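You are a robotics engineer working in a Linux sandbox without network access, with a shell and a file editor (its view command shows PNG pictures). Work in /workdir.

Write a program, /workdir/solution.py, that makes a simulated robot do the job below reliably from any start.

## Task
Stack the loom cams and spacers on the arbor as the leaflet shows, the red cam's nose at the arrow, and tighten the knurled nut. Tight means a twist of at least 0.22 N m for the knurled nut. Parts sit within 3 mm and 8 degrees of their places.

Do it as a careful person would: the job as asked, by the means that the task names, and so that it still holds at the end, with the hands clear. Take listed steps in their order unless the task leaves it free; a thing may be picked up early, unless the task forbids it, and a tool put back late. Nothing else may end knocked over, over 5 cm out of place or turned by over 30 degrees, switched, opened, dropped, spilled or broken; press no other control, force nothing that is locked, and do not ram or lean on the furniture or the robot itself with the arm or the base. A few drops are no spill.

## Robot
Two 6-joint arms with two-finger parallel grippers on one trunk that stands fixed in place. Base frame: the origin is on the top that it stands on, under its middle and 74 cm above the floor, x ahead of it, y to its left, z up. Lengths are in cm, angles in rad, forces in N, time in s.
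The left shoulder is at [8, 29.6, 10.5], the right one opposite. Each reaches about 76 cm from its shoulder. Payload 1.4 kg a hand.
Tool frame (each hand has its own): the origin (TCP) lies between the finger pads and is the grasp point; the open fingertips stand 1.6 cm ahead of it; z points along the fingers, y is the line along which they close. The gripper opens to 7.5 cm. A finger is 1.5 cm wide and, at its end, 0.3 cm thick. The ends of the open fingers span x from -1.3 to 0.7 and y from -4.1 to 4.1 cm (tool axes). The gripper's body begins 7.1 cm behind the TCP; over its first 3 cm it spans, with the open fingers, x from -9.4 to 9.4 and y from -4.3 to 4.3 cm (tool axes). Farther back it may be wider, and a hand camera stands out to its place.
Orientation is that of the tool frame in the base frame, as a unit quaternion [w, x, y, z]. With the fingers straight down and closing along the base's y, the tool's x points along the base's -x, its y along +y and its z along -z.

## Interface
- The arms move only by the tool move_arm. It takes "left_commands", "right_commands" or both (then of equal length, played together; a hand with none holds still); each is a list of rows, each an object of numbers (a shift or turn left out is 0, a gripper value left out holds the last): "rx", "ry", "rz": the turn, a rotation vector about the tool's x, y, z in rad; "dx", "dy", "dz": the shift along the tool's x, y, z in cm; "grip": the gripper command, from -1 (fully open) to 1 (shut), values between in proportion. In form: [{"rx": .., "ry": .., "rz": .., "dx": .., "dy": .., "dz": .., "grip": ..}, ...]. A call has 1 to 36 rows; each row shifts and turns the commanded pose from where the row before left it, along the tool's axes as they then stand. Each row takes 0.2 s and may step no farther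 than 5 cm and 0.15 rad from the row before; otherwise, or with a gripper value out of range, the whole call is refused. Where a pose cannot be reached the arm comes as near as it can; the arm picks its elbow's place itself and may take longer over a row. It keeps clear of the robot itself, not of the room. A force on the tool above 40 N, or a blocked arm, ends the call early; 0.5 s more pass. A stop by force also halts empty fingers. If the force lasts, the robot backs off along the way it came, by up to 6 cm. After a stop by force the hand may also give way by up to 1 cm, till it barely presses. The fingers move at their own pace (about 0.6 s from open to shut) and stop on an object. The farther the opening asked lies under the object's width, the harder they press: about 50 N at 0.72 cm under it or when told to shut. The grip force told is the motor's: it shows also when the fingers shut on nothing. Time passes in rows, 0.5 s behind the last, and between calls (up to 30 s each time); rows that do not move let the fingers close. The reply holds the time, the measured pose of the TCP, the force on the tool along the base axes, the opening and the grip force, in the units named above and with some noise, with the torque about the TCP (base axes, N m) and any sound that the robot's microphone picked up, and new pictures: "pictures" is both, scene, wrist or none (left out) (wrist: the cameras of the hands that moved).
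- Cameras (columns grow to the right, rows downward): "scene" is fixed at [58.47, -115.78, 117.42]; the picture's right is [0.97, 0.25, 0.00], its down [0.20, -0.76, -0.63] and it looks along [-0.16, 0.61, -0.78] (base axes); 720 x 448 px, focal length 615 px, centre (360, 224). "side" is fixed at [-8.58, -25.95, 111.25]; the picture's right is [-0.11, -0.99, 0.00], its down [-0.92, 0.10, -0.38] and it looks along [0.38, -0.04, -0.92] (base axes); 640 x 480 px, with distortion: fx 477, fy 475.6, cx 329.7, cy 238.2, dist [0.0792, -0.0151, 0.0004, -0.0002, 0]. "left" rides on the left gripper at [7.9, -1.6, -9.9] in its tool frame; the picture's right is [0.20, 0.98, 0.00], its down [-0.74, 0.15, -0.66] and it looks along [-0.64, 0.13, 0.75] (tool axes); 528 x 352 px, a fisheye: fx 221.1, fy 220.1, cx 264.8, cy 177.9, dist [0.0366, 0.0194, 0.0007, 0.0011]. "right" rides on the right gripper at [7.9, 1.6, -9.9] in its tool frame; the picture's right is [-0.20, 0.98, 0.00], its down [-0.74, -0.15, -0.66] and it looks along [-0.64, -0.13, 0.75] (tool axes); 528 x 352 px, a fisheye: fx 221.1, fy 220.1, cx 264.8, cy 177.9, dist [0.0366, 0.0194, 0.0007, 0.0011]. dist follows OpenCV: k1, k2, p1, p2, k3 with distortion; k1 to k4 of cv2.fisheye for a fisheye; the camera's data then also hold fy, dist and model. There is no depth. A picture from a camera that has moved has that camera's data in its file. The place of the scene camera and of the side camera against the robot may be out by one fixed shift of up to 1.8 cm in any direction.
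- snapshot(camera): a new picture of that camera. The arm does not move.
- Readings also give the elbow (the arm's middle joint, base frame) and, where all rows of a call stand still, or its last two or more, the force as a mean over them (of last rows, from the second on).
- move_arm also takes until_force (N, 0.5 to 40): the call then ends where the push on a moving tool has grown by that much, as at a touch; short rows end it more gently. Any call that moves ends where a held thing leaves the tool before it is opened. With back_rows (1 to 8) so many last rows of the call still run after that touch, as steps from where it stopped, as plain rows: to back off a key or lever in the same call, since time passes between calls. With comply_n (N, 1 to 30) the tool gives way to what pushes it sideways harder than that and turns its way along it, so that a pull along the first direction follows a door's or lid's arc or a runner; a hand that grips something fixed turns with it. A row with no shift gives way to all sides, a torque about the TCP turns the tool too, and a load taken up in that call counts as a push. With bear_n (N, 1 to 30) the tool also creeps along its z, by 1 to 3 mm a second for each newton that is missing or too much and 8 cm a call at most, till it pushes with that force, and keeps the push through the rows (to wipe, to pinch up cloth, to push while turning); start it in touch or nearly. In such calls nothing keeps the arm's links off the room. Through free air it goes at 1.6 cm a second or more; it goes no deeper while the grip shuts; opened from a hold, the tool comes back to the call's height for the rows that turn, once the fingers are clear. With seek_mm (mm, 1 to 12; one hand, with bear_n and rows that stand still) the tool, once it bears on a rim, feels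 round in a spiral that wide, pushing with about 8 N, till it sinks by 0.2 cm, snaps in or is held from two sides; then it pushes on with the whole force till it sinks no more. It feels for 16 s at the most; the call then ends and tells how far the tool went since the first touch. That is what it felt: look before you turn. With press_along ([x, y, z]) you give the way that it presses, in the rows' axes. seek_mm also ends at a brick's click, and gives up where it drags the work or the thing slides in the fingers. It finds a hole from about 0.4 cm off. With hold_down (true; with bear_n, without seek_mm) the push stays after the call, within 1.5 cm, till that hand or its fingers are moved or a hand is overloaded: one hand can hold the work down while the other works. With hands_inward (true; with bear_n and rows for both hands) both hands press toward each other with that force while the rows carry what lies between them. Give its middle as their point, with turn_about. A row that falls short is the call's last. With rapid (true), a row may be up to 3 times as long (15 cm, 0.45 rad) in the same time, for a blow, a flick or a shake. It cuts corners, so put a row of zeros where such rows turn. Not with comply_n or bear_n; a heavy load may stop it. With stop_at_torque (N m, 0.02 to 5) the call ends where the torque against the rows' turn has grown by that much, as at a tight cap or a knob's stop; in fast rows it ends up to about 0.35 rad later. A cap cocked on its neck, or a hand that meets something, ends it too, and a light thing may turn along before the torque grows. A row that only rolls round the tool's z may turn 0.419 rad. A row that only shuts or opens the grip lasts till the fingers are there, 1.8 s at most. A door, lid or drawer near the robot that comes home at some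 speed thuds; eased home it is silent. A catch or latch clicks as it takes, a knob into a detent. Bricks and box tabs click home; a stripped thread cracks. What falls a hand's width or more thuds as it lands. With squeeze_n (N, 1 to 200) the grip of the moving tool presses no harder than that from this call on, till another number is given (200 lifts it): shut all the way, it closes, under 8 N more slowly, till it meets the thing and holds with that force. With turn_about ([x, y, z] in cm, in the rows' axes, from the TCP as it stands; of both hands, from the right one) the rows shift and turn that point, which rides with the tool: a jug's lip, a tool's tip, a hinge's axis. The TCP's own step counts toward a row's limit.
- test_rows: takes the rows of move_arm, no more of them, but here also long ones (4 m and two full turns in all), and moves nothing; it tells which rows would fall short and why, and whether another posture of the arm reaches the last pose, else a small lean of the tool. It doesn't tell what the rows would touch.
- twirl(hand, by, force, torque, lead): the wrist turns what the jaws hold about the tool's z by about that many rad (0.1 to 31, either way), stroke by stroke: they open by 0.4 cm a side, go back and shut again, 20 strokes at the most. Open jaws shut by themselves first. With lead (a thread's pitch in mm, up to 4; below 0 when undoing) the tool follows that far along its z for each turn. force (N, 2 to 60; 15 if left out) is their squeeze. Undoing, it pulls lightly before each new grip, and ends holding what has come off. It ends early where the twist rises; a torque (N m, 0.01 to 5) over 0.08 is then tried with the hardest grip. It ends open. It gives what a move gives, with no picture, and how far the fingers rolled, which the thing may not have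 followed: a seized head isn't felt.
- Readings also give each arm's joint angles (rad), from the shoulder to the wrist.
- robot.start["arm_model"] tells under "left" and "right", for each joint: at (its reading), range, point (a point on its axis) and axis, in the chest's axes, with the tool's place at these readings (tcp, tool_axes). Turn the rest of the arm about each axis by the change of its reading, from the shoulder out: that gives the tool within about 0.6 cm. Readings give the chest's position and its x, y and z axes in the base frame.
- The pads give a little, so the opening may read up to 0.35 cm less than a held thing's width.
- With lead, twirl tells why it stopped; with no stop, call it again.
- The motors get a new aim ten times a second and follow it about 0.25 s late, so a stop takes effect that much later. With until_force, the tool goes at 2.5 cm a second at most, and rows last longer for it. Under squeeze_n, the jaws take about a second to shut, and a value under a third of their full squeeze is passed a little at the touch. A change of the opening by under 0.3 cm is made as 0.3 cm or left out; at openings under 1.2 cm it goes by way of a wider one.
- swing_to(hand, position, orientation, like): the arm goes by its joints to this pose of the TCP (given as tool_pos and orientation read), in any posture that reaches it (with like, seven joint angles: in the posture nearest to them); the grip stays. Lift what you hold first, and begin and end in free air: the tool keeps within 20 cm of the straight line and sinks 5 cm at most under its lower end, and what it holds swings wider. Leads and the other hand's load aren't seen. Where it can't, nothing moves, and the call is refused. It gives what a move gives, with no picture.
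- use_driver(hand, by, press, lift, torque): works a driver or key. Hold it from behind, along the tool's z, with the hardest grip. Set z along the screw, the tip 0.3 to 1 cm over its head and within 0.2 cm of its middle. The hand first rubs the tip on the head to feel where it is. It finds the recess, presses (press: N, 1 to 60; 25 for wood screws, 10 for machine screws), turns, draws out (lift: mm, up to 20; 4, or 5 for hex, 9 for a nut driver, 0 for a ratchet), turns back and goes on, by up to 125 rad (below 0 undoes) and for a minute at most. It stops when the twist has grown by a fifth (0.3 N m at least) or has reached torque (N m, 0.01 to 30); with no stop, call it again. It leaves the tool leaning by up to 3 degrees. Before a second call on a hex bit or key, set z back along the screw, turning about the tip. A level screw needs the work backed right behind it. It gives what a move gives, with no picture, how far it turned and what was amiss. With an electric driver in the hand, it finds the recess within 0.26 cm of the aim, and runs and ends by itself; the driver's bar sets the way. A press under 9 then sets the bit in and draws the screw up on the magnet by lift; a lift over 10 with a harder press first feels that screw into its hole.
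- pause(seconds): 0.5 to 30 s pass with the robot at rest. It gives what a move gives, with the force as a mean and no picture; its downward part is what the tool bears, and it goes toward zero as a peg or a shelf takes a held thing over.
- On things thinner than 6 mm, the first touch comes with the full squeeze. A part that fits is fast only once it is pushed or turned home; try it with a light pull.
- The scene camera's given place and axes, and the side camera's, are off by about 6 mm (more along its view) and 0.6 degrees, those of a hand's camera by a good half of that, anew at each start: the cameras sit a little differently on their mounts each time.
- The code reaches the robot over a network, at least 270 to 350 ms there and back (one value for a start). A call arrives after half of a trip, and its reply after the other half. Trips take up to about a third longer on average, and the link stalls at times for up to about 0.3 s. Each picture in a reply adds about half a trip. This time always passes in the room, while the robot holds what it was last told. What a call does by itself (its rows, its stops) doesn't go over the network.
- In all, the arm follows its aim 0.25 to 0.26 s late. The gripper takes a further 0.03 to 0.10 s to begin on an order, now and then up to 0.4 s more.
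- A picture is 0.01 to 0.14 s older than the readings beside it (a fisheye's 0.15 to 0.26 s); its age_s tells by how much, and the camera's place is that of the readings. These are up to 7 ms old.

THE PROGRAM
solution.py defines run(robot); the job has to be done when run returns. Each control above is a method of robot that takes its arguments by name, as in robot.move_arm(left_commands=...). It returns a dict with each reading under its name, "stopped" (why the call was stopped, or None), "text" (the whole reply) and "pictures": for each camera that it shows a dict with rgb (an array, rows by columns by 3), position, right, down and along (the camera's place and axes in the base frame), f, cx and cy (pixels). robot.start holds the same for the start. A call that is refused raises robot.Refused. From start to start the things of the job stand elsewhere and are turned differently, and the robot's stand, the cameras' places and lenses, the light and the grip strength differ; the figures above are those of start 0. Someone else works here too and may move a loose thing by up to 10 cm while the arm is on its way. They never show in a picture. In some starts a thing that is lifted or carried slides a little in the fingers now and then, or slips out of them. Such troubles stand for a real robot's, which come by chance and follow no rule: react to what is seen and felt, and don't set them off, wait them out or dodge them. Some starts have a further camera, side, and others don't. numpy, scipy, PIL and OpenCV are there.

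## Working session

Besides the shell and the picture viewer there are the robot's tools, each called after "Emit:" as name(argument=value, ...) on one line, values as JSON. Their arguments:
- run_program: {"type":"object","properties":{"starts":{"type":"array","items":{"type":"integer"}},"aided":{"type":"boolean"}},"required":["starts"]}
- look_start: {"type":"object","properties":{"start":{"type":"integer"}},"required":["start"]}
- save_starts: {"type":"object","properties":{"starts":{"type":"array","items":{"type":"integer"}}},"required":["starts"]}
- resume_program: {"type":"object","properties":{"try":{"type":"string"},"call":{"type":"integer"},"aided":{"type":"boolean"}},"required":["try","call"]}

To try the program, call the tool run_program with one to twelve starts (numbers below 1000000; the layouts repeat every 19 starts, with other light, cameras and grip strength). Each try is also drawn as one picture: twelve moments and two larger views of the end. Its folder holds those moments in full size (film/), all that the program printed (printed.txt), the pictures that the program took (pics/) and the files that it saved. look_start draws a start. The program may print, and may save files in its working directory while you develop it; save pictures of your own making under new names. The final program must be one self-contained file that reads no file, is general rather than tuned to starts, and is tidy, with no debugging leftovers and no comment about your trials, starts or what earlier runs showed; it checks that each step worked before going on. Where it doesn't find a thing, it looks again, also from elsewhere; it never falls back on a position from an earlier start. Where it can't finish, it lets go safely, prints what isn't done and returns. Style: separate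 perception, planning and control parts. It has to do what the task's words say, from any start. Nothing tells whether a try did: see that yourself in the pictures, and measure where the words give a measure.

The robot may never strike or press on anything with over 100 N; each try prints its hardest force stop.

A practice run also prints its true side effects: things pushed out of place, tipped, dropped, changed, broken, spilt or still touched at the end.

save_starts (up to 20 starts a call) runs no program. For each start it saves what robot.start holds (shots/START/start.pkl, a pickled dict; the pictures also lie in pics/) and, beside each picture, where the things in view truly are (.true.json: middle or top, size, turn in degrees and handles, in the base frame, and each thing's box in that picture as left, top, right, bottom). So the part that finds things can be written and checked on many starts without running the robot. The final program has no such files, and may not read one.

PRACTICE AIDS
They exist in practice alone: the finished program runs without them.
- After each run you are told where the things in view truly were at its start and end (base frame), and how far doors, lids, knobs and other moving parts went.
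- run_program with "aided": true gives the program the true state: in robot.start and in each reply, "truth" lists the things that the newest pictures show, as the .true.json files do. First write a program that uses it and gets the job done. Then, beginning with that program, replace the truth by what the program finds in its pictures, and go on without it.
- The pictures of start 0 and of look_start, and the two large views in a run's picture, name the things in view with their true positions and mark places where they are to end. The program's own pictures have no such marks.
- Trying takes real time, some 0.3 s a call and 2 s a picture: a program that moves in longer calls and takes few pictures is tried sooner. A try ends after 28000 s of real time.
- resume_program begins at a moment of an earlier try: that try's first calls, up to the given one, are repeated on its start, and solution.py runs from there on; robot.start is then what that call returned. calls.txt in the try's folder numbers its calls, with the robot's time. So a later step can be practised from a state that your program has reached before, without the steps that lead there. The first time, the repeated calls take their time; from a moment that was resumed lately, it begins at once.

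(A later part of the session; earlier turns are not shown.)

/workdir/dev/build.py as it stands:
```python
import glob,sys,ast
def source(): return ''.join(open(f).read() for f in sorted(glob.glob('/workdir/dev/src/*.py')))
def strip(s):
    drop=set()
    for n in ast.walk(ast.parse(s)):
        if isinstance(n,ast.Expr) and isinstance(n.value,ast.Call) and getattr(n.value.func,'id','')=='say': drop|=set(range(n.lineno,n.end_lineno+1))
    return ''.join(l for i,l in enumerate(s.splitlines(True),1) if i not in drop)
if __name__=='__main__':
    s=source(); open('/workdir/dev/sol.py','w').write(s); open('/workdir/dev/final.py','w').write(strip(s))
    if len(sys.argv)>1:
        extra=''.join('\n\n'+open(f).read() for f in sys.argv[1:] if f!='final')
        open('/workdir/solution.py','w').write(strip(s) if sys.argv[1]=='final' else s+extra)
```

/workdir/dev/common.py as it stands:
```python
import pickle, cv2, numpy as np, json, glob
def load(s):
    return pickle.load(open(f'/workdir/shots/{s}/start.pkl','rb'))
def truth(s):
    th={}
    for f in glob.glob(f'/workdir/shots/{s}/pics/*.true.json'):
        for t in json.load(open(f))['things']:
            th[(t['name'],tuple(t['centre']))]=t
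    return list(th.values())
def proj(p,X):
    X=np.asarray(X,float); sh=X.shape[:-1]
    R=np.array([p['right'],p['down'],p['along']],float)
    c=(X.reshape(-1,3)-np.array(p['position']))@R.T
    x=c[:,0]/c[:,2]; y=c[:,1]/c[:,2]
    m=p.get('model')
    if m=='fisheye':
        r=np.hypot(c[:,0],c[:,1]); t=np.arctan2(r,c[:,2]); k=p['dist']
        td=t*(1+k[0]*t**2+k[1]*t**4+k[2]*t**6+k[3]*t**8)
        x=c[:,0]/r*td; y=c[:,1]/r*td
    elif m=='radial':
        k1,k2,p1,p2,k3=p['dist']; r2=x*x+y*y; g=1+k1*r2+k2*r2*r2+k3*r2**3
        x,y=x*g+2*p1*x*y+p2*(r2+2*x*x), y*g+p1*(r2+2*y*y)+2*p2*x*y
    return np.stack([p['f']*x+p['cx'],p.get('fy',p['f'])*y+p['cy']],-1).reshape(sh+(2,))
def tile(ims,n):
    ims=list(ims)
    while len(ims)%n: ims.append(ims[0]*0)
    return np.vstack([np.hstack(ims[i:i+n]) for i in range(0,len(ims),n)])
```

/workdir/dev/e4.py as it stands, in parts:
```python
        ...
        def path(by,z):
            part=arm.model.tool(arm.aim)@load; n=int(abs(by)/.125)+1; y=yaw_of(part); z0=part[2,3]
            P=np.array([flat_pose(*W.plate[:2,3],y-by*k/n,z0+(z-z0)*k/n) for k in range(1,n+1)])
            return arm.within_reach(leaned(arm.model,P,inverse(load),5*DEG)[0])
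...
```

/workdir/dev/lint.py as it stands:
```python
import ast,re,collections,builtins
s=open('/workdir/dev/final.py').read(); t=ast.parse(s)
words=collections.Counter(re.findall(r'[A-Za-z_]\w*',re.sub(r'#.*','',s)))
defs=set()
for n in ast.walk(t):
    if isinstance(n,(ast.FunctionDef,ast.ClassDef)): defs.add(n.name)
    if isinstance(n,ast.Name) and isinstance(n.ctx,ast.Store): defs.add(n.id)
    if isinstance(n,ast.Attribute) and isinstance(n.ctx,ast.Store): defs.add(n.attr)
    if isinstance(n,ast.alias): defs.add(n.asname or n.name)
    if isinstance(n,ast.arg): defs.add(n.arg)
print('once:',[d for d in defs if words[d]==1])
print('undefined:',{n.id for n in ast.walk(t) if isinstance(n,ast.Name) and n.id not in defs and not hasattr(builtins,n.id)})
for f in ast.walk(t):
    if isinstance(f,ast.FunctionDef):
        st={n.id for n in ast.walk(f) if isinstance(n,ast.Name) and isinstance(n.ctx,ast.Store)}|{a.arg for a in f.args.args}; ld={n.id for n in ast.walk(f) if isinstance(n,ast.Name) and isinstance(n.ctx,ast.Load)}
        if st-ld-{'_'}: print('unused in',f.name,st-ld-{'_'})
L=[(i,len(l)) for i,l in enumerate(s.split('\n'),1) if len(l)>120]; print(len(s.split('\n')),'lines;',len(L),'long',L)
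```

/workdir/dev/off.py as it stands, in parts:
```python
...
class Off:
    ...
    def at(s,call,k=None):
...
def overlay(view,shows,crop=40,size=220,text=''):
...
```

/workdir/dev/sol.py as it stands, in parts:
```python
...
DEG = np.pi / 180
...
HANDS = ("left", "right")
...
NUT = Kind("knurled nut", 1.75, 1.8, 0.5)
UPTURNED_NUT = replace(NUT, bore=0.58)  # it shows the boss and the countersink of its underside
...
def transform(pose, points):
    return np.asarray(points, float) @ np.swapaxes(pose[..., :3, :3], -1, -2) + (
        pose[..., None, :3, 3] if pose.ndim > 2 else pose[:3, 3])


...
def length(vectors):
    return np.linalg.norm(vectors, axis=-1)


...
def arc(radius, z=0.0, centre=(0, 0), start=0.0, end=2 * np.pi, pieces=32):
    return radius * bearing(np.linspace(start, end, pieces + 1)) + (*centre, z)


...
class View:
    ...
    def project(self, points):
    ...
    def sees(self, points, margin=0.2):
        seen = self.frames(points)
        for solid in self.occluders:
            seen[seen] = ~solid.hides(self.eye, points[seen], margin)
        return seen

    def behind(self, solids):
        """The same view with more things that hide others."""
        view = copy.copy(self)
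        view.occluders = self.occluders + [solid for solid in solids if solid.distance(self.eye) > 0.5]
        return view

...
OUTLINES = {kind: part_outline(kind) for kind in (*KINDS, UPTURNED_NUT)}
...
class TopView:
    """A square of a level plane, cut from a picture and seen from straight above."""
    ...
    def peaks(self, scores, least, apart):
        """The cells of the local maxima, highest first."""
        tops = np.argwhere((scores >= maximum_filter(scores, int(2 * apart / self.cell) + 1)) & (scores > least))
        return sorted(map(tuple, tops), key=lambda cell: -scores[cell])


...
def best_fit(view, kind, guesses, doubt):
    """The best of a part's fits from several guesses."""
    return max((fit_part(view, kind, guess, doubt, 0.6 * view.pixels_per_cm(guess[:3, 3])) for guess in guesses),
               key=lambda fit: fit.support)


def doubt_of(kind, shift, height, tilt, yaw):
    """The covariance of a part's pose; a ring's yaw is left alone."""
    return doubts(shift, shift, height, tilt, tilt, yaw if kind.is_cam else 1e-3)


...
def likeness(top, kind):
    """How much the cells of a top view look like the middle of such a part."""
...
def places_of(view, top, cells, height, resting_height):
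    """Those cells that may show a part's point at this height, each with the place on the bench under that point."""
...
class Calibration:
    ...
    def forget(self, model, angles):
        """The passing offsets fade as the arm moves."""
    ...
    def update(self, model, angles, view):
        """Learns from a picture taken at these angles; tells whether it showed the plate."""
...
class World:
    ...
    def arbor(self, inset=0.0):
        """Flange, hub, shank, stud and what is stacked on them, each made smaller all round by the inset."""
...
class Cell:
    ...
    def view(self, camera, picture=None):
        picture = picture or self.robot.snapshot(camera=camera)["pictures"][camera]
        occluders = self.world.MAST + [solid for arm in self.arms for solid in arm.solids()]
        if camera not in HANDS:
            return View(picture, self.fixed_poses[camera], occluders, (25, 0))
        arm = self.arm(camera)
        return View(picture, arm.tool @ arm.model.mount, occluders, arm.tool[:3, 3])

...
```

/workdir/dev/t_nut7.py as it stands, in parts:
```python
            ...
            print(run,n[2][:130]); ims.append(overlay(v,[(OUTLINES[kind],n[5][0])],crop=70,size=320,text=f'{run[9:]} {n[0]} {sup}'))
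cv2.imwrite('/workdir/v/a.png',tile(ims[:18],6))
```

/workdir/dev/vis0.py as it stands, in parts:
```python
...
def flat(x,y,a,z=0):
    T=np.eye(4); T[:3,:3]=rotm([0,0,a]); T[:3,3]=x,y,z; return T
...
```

Emit:
run_program(starts=[1,4,7,11,15,17], aided=true)

```text
start 1: the program ran to its end; ended at 1497 s after 662 calls; force stops 0; side effects: none; picture: runs/046_start1/film.png
truly, at the start (base frame, cm): loom cam middle [25.7, 24.8, 0.6], turned -15.0 degrees; cam spacer middle [17.6, 27.0, 0.6], turned -36.0 degrees; loom cam middle [9.2, -8.9, 0.6], turned 89.0 degrees; cam spacer middle [33.6, 45.1, 0.6], turned 157.0 degrees; loom cam middle [23.1, 51.7, 0.6], turned -130.0 degrees; cam spacer middle [4.6, 8.3, 0.6], turned 155.0 degrees; loom cam middle [24.4, -0.9, 0.6], turned 77.0 degrees; thrust collar middle [33.1, 4.4, 0.5], turned -1.0 degrees; knurled nut middle [37.1, -11.2, 0.9], turned 157.0 degrees; cam leaflet middle [54.6, 15.2, 13.3], turned -95.0 degrees
truly, at the end (base frame, cm): loom cam middle [21.8, 12.8, 3.6], turned -90.0 degrees; cam spacer middle [21.8, 14.0, 9.6], turned -67.0 degrees; loom cam middle [23.0, 14.0, 6.0], turned 0.0 degrees; cam spacer middle [21.8, 14.0, 4.8], turned 157.0 degrees; loom cam middle [21.8, 15.2, 8.4], turned 90.0 degrees; cam spacer middle [21.8, 14.0, 7.2], turned -111.0 degrees; loom cam middle [20.6, 14.0, 10.8], turned 180.0 degrees; thrust collar middle [21.7, 14.0, 11.9], turned -41.0 degrees; knurled nut middle [21.8, 14.0, 13.3], turned 94.0 degrees
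Step 1: sabotage.
Step 2: the left arm stopped short: stopped in row 11 (left hand): the held thing left the tool; the commanded pose is now the measured one.
Step 3: sabotage.
Step 7: sabotage.
Step 9: the nut lies upside down.
Step 9: the nut lies upside down.
Step 9: the knurled nut is not where it was seen.
Done: all parts are seated on the arbor, and the nut took 0.35 N m.
calls 663

start 4: the program ran to its end; ended at 1631 s after 778 calls; force stops 0; side effects: none; picture: runs/046_start4/film.png
truly, at the start (base frame, cm): loom cam middle [31.8, 12.9, 0.6], turned -145.0 degrees; cam spacer middle [0.8, 8.9, 0.6], turned 9.0 degrees; loom cam middle [26.9, -27.5, 0.6], turned 126.0 degrees; cam spacer middle [28.7, 30.2, 0.6], turned -46.0 degrees; loom cam middle [27.2, 41.7, 0.6], turned -73.0 degrees; cam spacer middle [4.9, -15.4, 0.6], turned -170.0 degrees; loom cam middle [30.2, 1.1, 0.6], turned -78.0 degrees; thrust collar middle [36.0, -9.7, 0.5], turned -43.0 degrees; knurled nut middle [40.1, -32.5, 0.9], turned -72.0 degrees; cam leaflet middle [54.0, 14.7, 13.3], turned -96.0 degrees
truly, at the end (base frame, cm): loom cam middle [21.8, 2.8, 3.6], turned -90.0 degrees; loom cam middle [23.0, 4.0, 6.0], turned 0.0 degrees; cam spacer middle [21.8, 4.0, 7.2], turned -65.0 degrees; loom cam middle [21.8, 5.2, 8.4], turned 90.0 degrees; loom cam middle [20.6, 4.0, 10.8], turned 179.0 degrees; thrust collar middle [21.8, 4.0, 11.9], turned 177.0 degrees; knurled nut middle [21.8, 4.0, 13.3], turned -129.0 degrees
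Step 1: sabotage.
Step 2: sabotage.
On lifting a hand clear: the left arm stopped short: out of reach.
Step 8: the right arm cannot reach where it should.
Step 9: the knurled nut is not where it was seen.
Step 9: the fingers closed to 0.0 cm, which does not fit the knurled nut.
Step 9: sabotage.
Done: all parts are seated on the arbor, and the nut took 0.43 N m.
calls 779

start 7: the program ran to its end; ended at 1681 s after 769 calls; force stops 0; side effects: none; picture: runs/046_start7/film.png
truly, at the start (base frame, cm): loom cam middle [29.3, 35.3, 0.6], turned -41.0 degrees; cam spacer middle [18.1, 36.6, 0.6], turned -113.0 degrees; loom cam middle [20.8, -8.6, 0.6], turned 113.0 degrees; cam spacer middle [40.8, 46.0, 0.6], turned -14.0 degrees; loom cam middle [14.3, 47.8, 0.6], turned 33.0 degrees; cam spacer middle [14.1, -0.5, 0.6], turned -143.0 degrees; loom cam middle [28.8, 1.1, 0.6], turned 90.0 degrees; thrust collar middle [22.6, -26.4, 0.5], turned 92.0 degrees; knurled nut middle [13.2, -19.9, 0.9], turned -159.0 degrees; cam leaflet middle [54.9, 18.0, 13.3], turned -88.0 degrees
truly, at the end (base frame, cm): loom cam middle [21.8, 12.8, 3.6], turned -90.0 degrees; cam spacer middle [21.7, 14.0, 7.2], turned -71.0 degrees; loom cam middle [23.0, 14.0, 6.0], turned 0.0 degrees; cam spacer middle [21.9, 14.0, 9.6], turned 102.0 degrees; loom cam middle [21.8, 15.2, 8.4], turned 90.0 degrees; cam spacer middle [21.9, 14.0, 4.8], turned 0.0 degrees; loom cam middle [20.6, 14.0, 10.8], turned 179.0 degrees; thrust collar middle [21.8, 14.1, 11.9], turned -17.0 degrees; knurled nut middle [21.8, 14.0, 13.3], turned -127.0 degrees
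Step 2: sabotage.
Step 2: the spacer catches on the arbor.
Step 2: the spacer catches on the arbor.
Step 6: sabotage.
Step 8: the right arm cannot reach where it should.
Done: all parts are seated on the arbor, and the nut took 0.47 N m.
calls 770

start 11: the program ran to its end; ended at 1366 s after 662 calls; force stops 0; side effects: none; picture: runs/046_start11/film.png
truly, at the start (base frame, cm): loom cam middle [35.6, 21.6, 0.6], turned -136.0 degrees; cam spacer middle [13.1, 14.6, 0.6], turned -35.0 degrees; loom cam middle [27.2, -19.7, 0.6], turned -117.0 degrees; cam spacer middle [45.3, 38.8, 0.6], turned 145.0 degrees; loom cam middle [25.5, 28.0, 0.6], turned -40.0 degrees; cam spacer middle [15.1, -6.3, 0.6], turned -141.0 degrees; loom cam middle [25.5, -7.7, 0.6], turned 28.0 degrees; thrust collar middle [32.9, -31.5, 0.5], turned -130.0 degrees; knurled nut middle [38.9, -20.1, 0.9], turned -5.0 degrees; cam leaflet middle [57.3, 2.4, 13.3], turned -80.0 degrees
truly, at the end (base frame, cm): loom cam middle [26.8, 7.8, 3.6], turned -91.0 degrees; cam spacer middle [26.7, 9.0, 4.8], turned 138.0 degrees; loom cam middle [28.0, 9.0, 6.0], turned 0.0 degrees; cam spacer middle [26.7, 9.0, 9.6], turned -162.0 degrees; loom cam middle [26.8, 10.2, 8.4], turned 90.0 degrees; cam spacer middle [26.8, 9.0, 7.2], turned -19.0 degrees; loom cam middle [25.6, 9.0, 10.8], turned -180.0 degrees; thrust collar middle [26.8, 9.1, 11.9], turned -169.0 degrees; knurled nut middle [26.8, 9.0, 13.3], turned 62.0 degrees
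Step 2: sabotage.
Step 6: sabotage.
Step 8: the right arm cannot reach where it should.
Done: all parts are seated on the arbor, and the nut took 0.36 N m.
calls 663

start 15: the program ran to its end; ended at 1524 s after 762 calls; force stops 0; side effects: none; picture: runs/046_start15/film.png
truly, at the start (base frame, cm): loom cam middle [37.2, 20.5, 0.6], turned -113.0 degrees; cam spacer middle [18.7, 11.8, 0.6], turned -71.0 degrees; loom cam middle [20.7, -14.0, 0.6], turned -15.0 degrees; cam spacer middle [42.0, 29.6, 0.6], turned -169.0 degrees; loom cam middle [25.2, 31.1, 0.6], turned -73.0 degrees; cam spacer middle [11.7, 2.6, 0.6], turned -112.0 degrees; loom cam middle [42.0, -3.5, 0.6], turned -130.0 degrees; thrust collar middle [30.8, -28.1, 0.5], turned -40.0 degrees; knurled nut middle [36.0, -16.3, 0.9], turned -144.0 degrees; cam leaflet middle [59.1, 12.5, 13.3], turned -87.0 degrees
truly, at the end (base frame, cm): loom cam middle [26.8, 7.8, 3.6], turned -90.0 degrees; cam spacer middle [26.8, 9.0, 4.8], turned -173.0 degrees; loom cam middle [28.0, 9.0, 6.0], turned -1.0 degrees; cam spacer middle [26.7, 9.0, 9.6], turned 143.0 degrees; loom cam middle [26.8, 10.2, 8.4], turned 90.0 degrees; cam spacer middle [26.8, 8.9, 7.2], turned -2.0 degrees; loom cam middle [25.6, 9.0, 10.8], turned -180.0 degrees; thrust collar middle [26.8, 9.0, 11.9], turned -161.0 degrees; knurled nut middle [26.8, 9.0, 13.3], turned 158.0 degrees
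Step 1: sabotage.
Step 5: sabotage.
Step 6: sabotage.
Step 6: the spacer catches on the arbor.
Step 6: the spacer catches on the arbor.
Step 7: the right arm stopped short: out of reach.
Step 9: the left arm cannot reach where it should.
Done: all parts are seated on the arbor, and the nut took 0.46 N m.
calls 763

start 17: the program ran to its end; ended at 1519 s after 680 calls; force stops 0; side effects: none; picture: runs/046_start17/film.png
truly, at the start (base frame, cm): loom cam middle [29.7, 20.6, 0.6], turned -135.0 degrees; cam spacer middle [11.4, 14.0, 0.6], turned -11.0 degrees; loom cam middle [14.8, -17.4, 0.6], turned -8.0 degrees; cam spacer middle [30.3, 38.2, 0.6], turned -44.0 degrees; loom cam middle [25.5, 49.6, 0.6], turned 154.0 degrees; cam spacer middle [23.0, -15.7, 0.6], turned 156.0 degrees; loom cam middle [30.8, -0.1, 0.6], turned -120.0 degrees; thrust collar middle [33.1, 8.4, 0.5], turned -170.0 degrees; knurled nut middle [44.4, -24.1, 0.9], turned -122.0 degrees; cam leaflet middle [53.8, 8.6, 13.3], turned -97.0 degrees
truly, at the end (base frame, cm): loom cam middle [21.8, 7.8, 3.6], turned -90.0 degrees; loom cam middle [23.0, 9.0, 6.0], turned 0.0 degrees; cam spacer middle [21.8, 9.1, 9.6], turned -46.0 degrees; loom cam middle [21.8, 10.2, 8.4], turned 89.0 degrees; cam spacer middle [21.8, 9.0, 7.2], turned 155.0 degrees; loom cam middle [20.6, 9.0, 10.8], turned 180.0 degrees; thrust collar middle [21.8, 9.1, 11.9], turned 162.0 degrees; knurled nut middle [21.8, 9.0, 13.3], turned -133.0 degrees
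Step 3: sabotage.
Step 5: sabotage.
Step 8: sabotage.
Step 9: the left arm cannot reach where it should.
Done: all parts are seated on the arbor, and the nut took 0.42 N m.
calls 681
```

```bash
cd /workdir && export OMP_NUM_THREADS=1 OPENBLAS_NUM_THREADS=1 && for r in 4 7 11 15 17; do echo == $r; grep -B2 "cannot reach" runs/046_start$r/say.txt | cut -c1-130; done; echo; grep -A200 "SABOTAGE flip knurled" runs/046_start1/say.txt | grep -E "plan|TROUBLE|SABO|sight|grip|tight" | cut -c1-140 | head -50; echo; grep -A200 "SABOTAGE flip knurled" runs/046_start4/say.txt | grep -E "plan|TROUBLE|SABO|sight|grip|tight" | cut -c1-140 | head -40
cat > dev/t_last.py <<'EOF'
from off import *
import os
ims=[]
for run in sorted(os.path.basename(p) for p in glob.glob(f'/workdir/runs/{sys.argv[1]}_*')):
    O=Off(run); i=[i for i,(n,k,r) in enumerate(O.log) if n=='snapshot' and k['camera'] in HANDS][-1]; v=O.at(i)
    c=v.project(transform(O.J.world.plate,(0,0,13.3))[None])[0]; im=cv2.resize(cv2.getRectSubPix(np.ascontiguousarray(v.lens['rgb'][:,:,::-1]),(130,130),tuple(map(float,c))),(320,320),interpolation=cv2.INTER_CUBIC); cv2.putText(im,run,(3,14),0,.5,(0,0,255)); ims.append(im)
cv2.imwrite('/workdir/v/a.png',tile(ims,6))
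EOF
python dev/t_last.py 046
```

```text
== 4
342 t798 load 0.82 True [-0.   -0.01 -0.06 -0.02  0.24  0.  ] [ -0.04   0.08  14.48   0.41   2.55 -50.59]
342 t798 centre 14.45 [-0.07 -0.04 -0.03  0.29  0.31 -0.01] lean 2.50
342 t798 TROUBLE the right arm cannot reach where it should
== 7
429 t977 load 0.79 True [ 0.02 -0.    0.03  0.24  0.38  0.  ] [ -0.03   0.07  14.24   0.07  -0.75 -20.11]
429 t977 centre 14.45 [-0.07 -0.03  0.21  0.75 -0.05 -0.  ] lean 0.75
429 t977 TROUBLE the right arm cannot reach where it should
== 11
328 t726 load 0.74 True [-0.01 -0.02 -0.04  0.39 -0.21 -0.  ] [-0.01 -0.02 14.23  2.11  1.2  50.59]
328 t726 centre 14.45 [ 0.02 -0.01  0.22  0.37  0.14  0.01] lean 2.35
328 t726 TROUBLE the right arm cannot reach where it should
== 15
569 t1171 felt [ 0.02 -0.94 13.62]
573 t1177 centre 14.40 [-0.   -0.01 -0.05  0.05  0.24  0.02] lean 2.71
573 t1177 TROUBLE the left arm cannot reach where it should
== 17
488 t1153 centre 14.40 [-0.02 -0.1   0.01 -0.01  0.14  0.  ] lean 0.14
491 t1156 centre 14.40 [-0.08  0.   -0.13  0.19  0.25  0.  ] lean 0.31
491 t1156 TROUBLE the left arm cannot reach where it should

362 t827 SABOTAGE flip knurled nut False
364 t830 plan knurled nut [ 34.87 -10.92   1.75] 90.00 False
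374 t852 plan knurled nut [32.79 -9.04  0.03] 0.13 False left 0.00 None
381 t881 sight knurled nut 0.77 1.00 [ 0.05 -0.4  -0.01  0.08  0.12  0.  ] 0.02
384 t886 sight knurled nut 0.60 1.00 [ 0.21  0.56 -0.87 -0.62 -0.09  0.  ] -0.84
387 t890 sight knurled nut 0.71 1.00 [ 0.13  0.16 -0.1  -0.5   0.1  -0.  ] -0.95
389 t892 sight knurled nut 0.69 1.00 [-0.16 -0.34  0.4  -0.29  0.46 -0.  ] -0.55
389 t892 TROUBLE the nut lies upside down
396 t921 plan knurled nut [32.78 -9.15 -0.79] 0.13 False left 0.00 None
402 t949 sight knurled nut 0.73 1.00 [ 0.01 -0.36  0.72 -0.11  0.01 -0.  ] -0.07
402 t949 TROUBLE the nut lies upside down
409 t977 plan knurled nut [32.23 -8.57  0.76] 26.32 True right 12.00 [30.36 -8.61]
413 t993 sight knurled nut 0.23 1.00 [-0.23 -0.16  0.11  0.44 -1.49 -0.74] 0.88
413 t993 TROUBLE the knurled nut is not where it was seen
416 t1000 plan knurled nut [32.89 -8.64  0.02] 0.10 True right -42.00 [32.61 -8.54]
420 t1015 sight knurled nut 0.73 1.00 [-0.04 -0.08  0.16 -0.49 -0.76 -0.  ] 0.19
422 t1018 sight knurled nut 0.77 1.00 [ 0.02 -0.08 -0.01 -0.2  -0.41 -0.  ] 0.18
424 t1020 sight knurled nut 0.83 1.00 [ 0.04 -0.01  0.01  0.2  -0.19 -0.  ] 0.19
425 t1023 grip 3.39 55.10
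448 t1073 plan knurled nut [ 34.79 -11.09  -0.38] 0.05 False right 0.00 [28.48 -3.43]
451 t1081 sight knurled nut 0.73 1.00 [-0.05  0.22  0.2  -0.15  0.1   0.  ] -0.18
453 t1083 sight knurled nut 0.85 1.00 [ 0.06  0.35  0.53 -0.26 -0.01 -0.  ] 0.34
455 t1085 sight knurled nut 0.71 1.00 [-0.01 -0.   -0.01 -0.06  0.19 -0.  ] 0.34
457 t1088 sight knurled nut 0.69 1.00 [-0.06  0.15 -0.05 -0.37  0.2  -0.  ] 0.29
458 t1090 grip 3.45 55.70
471 t1114 plan knurled nut [28.68 -3.96 -0.2 ] 0.13 False left 0.00 None
476 t1139 sight knurled nut 0.85 1.00 [ 0.14  0.19  0.28 -0.33  0.53  0.  ] 0.08
480 t1144 sight knurled nut 0.81 1.00 [ 0.03  0.1  -0.    0.21  0.47 -0.  ] 0.08
482 t1146 sight knurled nut 0.85 1.00 [ 0.08  0.04  0.06 -0.1   0.48 -0.  ] 0.13
484 t1148 sight knurled nut 0.73 1.00 [-0.02 -0.07 -0.02 -0.22  0.71 -0.  ] 0.12
485 t1150 grip 3.42 55.80
656 t1478 tight 38.12 [0.04 0.03 0.1  0.09 0.08 0.09 0.11 0.19 0.31 0.42] 0.07

401 t918 SABOTAGE flip knurled nut True
403 t922 plan knurled nut [ 35.79 -25.29  -0.28] 0.20 True right -42.00 [ 37.21 -24.63]
407 t937 sight knurled nut 0.92 1.00 [ 0.22  0.24  0.52  0.1  -0.95 -0.  ] 0.23
411 t942 sight knurled nut 0.98 1.00 [ 0.1   0.06  0.05  0.22 -0.62 -0.  ] 0.28
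413 t943 sight knurled nut 0.92 1.00 [-0.13 -0.07 -0.    0.11 -0.56 -0.  ] 0.28
415 t946 sight knurled nut 0.54 1.00 [-0.5   0.13 -0.3  -0.26 -0.11 -0.  ] -0.02
417 t948 sight knurled nut 0.48 1.00 [-0.05  0.    0.03  0.04 -0.77 -0.  ] 0.01
417 t948 TROUBLE the knurled nut is not where it was seen
423 t965 plan knurled nut [ 36.05 -24.9   -0.22] 0.09 True right -42.00 [ 33.09 -25.31]
426 t976 sight knurled nut 0.81 1.00 [-0.35 -0.14  0.11 -0.17  0.16 -0.  ] -0.11
428 t979 sight knurled nut 0.67 1.00 [ 0.01 -0.61  0.19  0.67  0.2  -0.  ] 0.07
430 t981 sight knurled nut 0.75 1.00 [-0.09 -0.14  0.05  0.79 -0.13 -0.  ] 0.12
432 t984 sight knurled nut 0.63 1.00 [ 0.01  0.1  -0.15 -0.39  0.32  0.  ] -0.03
433 t987 grip 0.00 38.40
433 t987 TROUBLE the fingers closed to 0.0 cm, which does not fit the knurled nut
443 t1020 plan knurled nut [ 37.18 -20.08   0.22] 12.12 True right 12.00 [ 38.21 -21.27]
446 t1032 sight knurled nut 0.88 1.00 [-0.28 -0.16 -0.5  -1.87  7.44 -0.36] -0.28
448 t1034 sight knurled nut 0.83 1.00 [-0.    0.06  0.11 -1.33 10.75 -0.22] -0.18
450 t1037 sight knurled nut 0.85 1.00 [ 0.02  0.02  0.13 -2.05 10.34 -0.38] -0.05
451 t1039 grip 3.45 51.10
463 t1063 plan knurled nut [ 38.4  -21.    -0.14] 0.07 True right -42.00 [ 39.36 -24.62]
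467 t1079 sight knurled nut 0.77 1.00 [-0.14  0.17  0.37 -0.23 -0.37 -0.  ] 0.22
469 t1081 sight knurled nut 0.69 1.00 [ 0.08 -0.06 -0.06  0.21  0.76 -0.  ] 0.17
471 t1084 sight knurled nut 0.60 1.00 [-0.05 -0.26 -0.2   0.32  0.56 -0.  ] -0.03
473 t1086 sight knurled nut 0.62 1.00 [-0.08  0.31  0.11  0.69  0.5  -0.  ] 0.08
475 t1088 sight knurled nut 0.63 1.00 [ 0.08 -0.12 -0.02  0.89  0.77 -0.  ] 0.06
476 t1090 grip 3.39 51.20
497 t1143 plan knurled nut [ 38.03 -21.83  -0.17] 0.13 False right 0.00 None
500 t1150 sight knurled nut 0.83 1.00 [ 0.17  0.24  0.23 -0.14  0.26  0.  ] 0.06
502 t1153 sight knurled nut 0.81 1.00 [-0.02  0.1   0.11 -0.15 -0.   -0.  ] 0.17
504 t1155 sight knurled nut 0.83 1.00 [-0.01  0.11  0.1  -0.02  0.04 -0.  ] 0.27
505 t1157 grip 3.42 51.20
527 t1190 SABOTAGE drop 8
528 t1190 TROUBLE sabotage
773 t1616 tight 38.12 [0.05 0.06 0.06 0.08 0.05 0.15 0.19 0.24 0.35 0.5 ] 0.07
```

View /workdir/v/a.png

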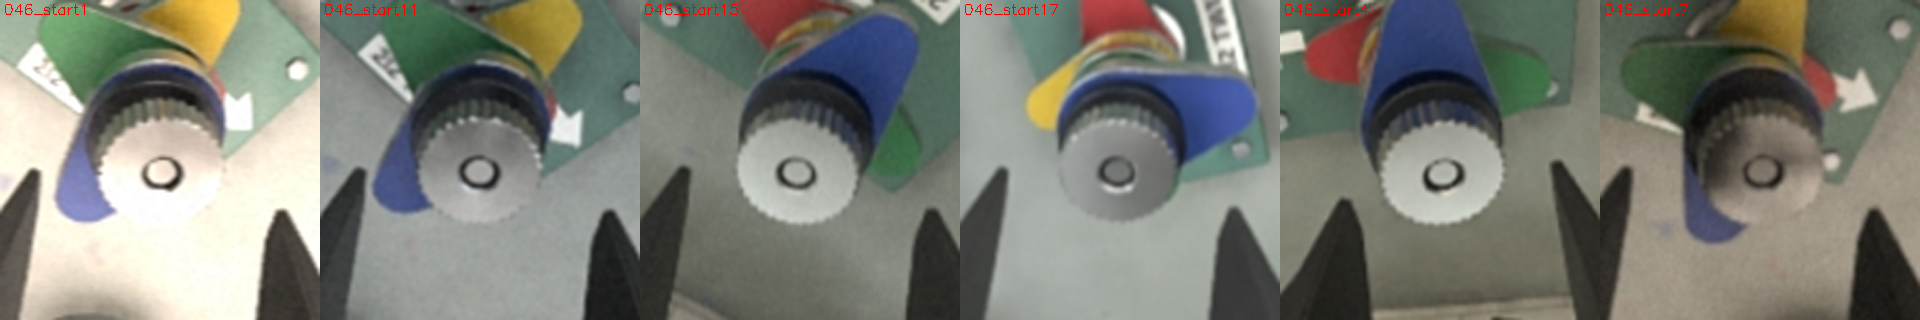

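```bash
cd /workdir && export OMP_NUM_THREADS=1 OPENBLAS_NUM_THREADS=1 && cat > dev/t_up2.py <<'EOF'
from off import *
import pickle,os
D=[]
for run in sorted(os.path.basename(p) for p in glob.glob('/workdir/runs/04[56]_*')):
    O=Off(run)
    for i,(name,k,r) in enumerate(O.log):
        if name=='snapshot' and k['camera'] in HANDS and isinstance(r.get('truth'),list) and i>25:
            T=[t for t in r['truth'] if t['name']=='knurled nut' and t['centre'][2]<1.1]
            if not T: continue
            v=O.at(i); W=O.J.world; a=O.arm; t=T[0]; c=np.array(t['centre'],float); ray=v.eye-c
            if a.load or length(ray)>22 or ray[2]<np.cos(42*DEG)*length(ray): continue
            O.J.cell.calibration.forget(a.model,a.angles); O.J.cell.calibration.update(a.model,a.angles,v); v=O.J.cell.view(a.hand,v.lens).behind(W.arbor()[2:])
            if v.sees(c+arc(1.5,.9,pieces=6)).all(): D.append((run,i,v,copy.deepcopy(W),t))
pickle.dump(D,open('/tmp/upviews.pkl','wb')); print(len(D)); print({(t['tilt'],t['centre'][2],tuple(t.get('foot_top_z',()))) for *_,t in D})
ims=[]
for run,i,v,W,t in D:
    c=np.array(t['centre'],float); top=TopView(v,c,6,1.2,0.2); sc=likeness(top,NUT)
    pl=[(cell,p) for cell,p in places_of(v,top,top.peaks(sc,0.15,1.5),1.8,W.resting_height) if length(p[:2,3]-c[:2])<3.5]
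    if not pl: continue
    place=pl[0][1]; flat=best_fit(v,NUT,[place],doubt_of(NUT,.6,.45,.02,.3)); up=best_fit(v,UPTURNED_NUT,[flat.pose],doubt_of(NUT,.3,.3,.02,0)); ray=v.eye-c
    if up.support>0.56:
        print(run,i,'slant %.0f d %.0f | flat %.2f z %.2f | up %.2f z %.2f'%(np.arccos(ray[2]/length(ray))/DEG,length(ray),flat.support,flat.pose[2,3],up.support,up.pose[2,3]))
        ims.append(overlay(v,[(OUTLINES[UPTURNED_NUT],up.pose)],crop=40,size=190,text=f'{run[2]}_{run[9:]} {i} {flat.support:.2f} {up.support:.2f}'))
cv2.imwrite('/workdir/v/a.png',tile(ims[:50],10))
EOF
python dev/t_up2.py
```

```text
170
{(0, 0.9, (0.0, 1.8)), (180, 0.9, (0.0, 1.8))}
045_start13 53 slant 26 d 18 | flat 0.73 z 0.02 | up 0.63 z 0.05
045_start13 56 slant 34 d 17 | flat 0.77 z 0.39 | up 0.58 z 0.28
045_start13 60 slant 39 d 15 | flat 0.75 z 0.34 | up 0.63 z 0.34
045_start13 62 slant 40 d 15 | flat 0.73 z 0.26 | up 0.60 z 0.38
045_start13 123 slant 10 d 18 | flat 0.71 z -0.12 | up 0.65 z 0.02
045_start13 135 slant 10 d 18 | flat 0.78 z -0.02 | up 0.59 z -0.13
045_start13 207 slant 25 d 20 | flat 0.63 z 0.00 | up 0.58 z 0.25
045_start13 269 slant 5 d 18 | flat 0.73 z -0.57 | up 1.00 z -0.44
045_start13 305 slant 6 d 19 | flat 0.67 z 0.01 | up 0.62 z 0.31
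045_start13 345 slant 3 d 18 | flat 0.62 z -0.15 | up 0.58 z 0.20
045_start2 57 slant 29 d 19 | flat 0.90 z 0.16 | up 0.62 z -0.06
045_start2 59 slant 33 d 17 | flat 0.71 z -0.13 | up 0.58 z -0.28
045_start5 92 slant 19 d 17 | flat 0.71 z -0.18 | up 0.83 z 0.32
045_start5 95 slant 14 d 17 | flat 0.63 z -0.69 | up 0.98 z -0.38
045_start5 97 slant 10 d 18 | flat 0.75 z -0.54 | up 0.96 z -0.40
045_start5 195 slant 37 d 14 | flat 0.81 z -0.19 | up 0.60 z -0.35
045_start5 270 slant 22 d 18 | flat 0.88 z -0.15 | up 0.60 z -0.42
045_start9 164 slant 30 d 18 | flat 0.94 z 0.14 | up 0.60 z 0.33
046_start11 433 slant 28 d 18 | flat 0.69 z -0.22 | up 0.60 z 0.02
046_start11 435 slant 32 d 16 | flat 0.75 z 0.17 | up 0.60 z 0.12
046_start15 511 slant 26 d 17 | flat 0.88 z 0.00 | up 0.62 z -0.04
046_start15 513 slant 29 d 16 | flat 0.88 z 0.26 | up 0.62 z 0.58
046_start17 406 slant 10 d 18 | flat 0.69 z -0.57 | up 0.58 z -0.47
046_start17 458 slant 33 d 17 | flat 0.98 z 0.42 | up 0.58 z 0.64
046_start17 462 slant 38 d 15 | flat 0.85 z 0.26 | up 0.60 z 0.52
046_start4 403 slant 11 d 17 | flat 0.75 z -0.61 | up 0.94 z -0.37
046_start4 423 slant 9 d 17 | flat 0.77 z -0.44 | up 1.00 z -0.26
046_start4 443 slant 7 d 17 | flat 0.73 z -0.59 | up 1.00 z -0.51
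046_start4 446 slant 26 d 17 | flat 0.77 z -0.57 | up 0.90 z -0.18
046_start4 448 slant 31 d 15 | flat 0.69 z -0.35 | up 0.85 z -0.08
046_start4 497 slant 7 d 18 | flat 0.62 z -0.17 | up 0.62 z 0.14
```

View /workdir/v/a.png

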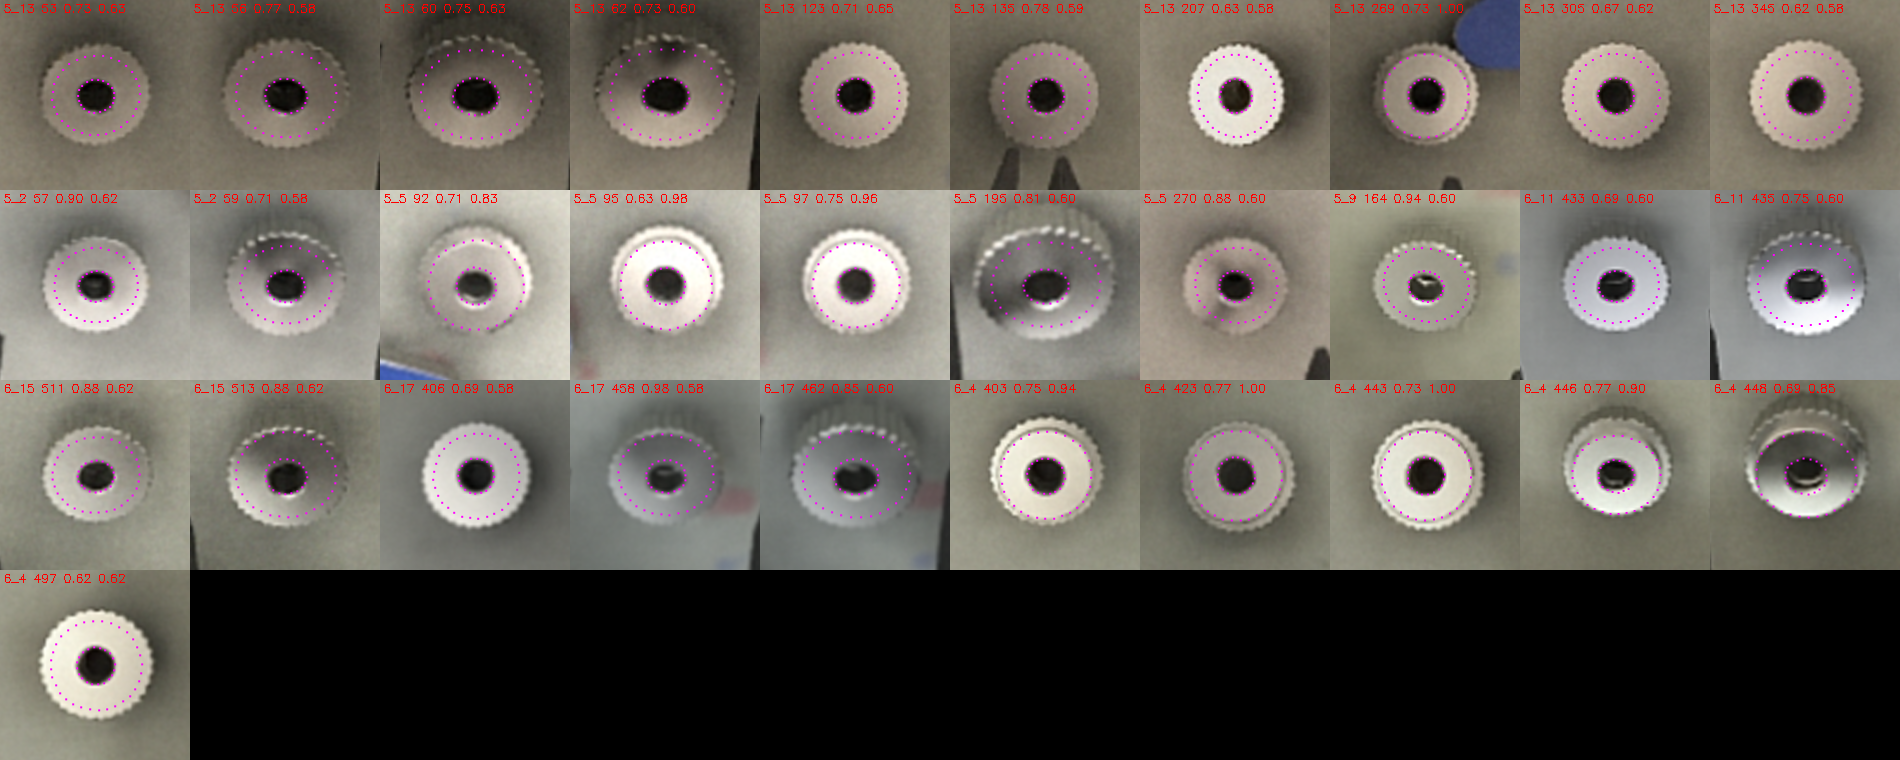

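```bash
cd /workdir && export OMP_NUM_THREADS=1 OPENBLAS_NUM_THREADS=1 && python dev/build.py final && python dev/lint.py; python -c "import solution; print('ok')"; wc solution.py; md5sum solution.py; cp solution.py dev/solution_047.py; grep -n "say(\|truth\|open(\|pickle\|np.save\|imwrite" solution.py | head
```

```text
once: ['__add__']
undefined: {'refusal', 'trouble'}
2112 lines; 0 long []
ok
  2111  12936 108985 solution.py
ed189f8924fcc38c336a1654be1801fb  solution.py
```

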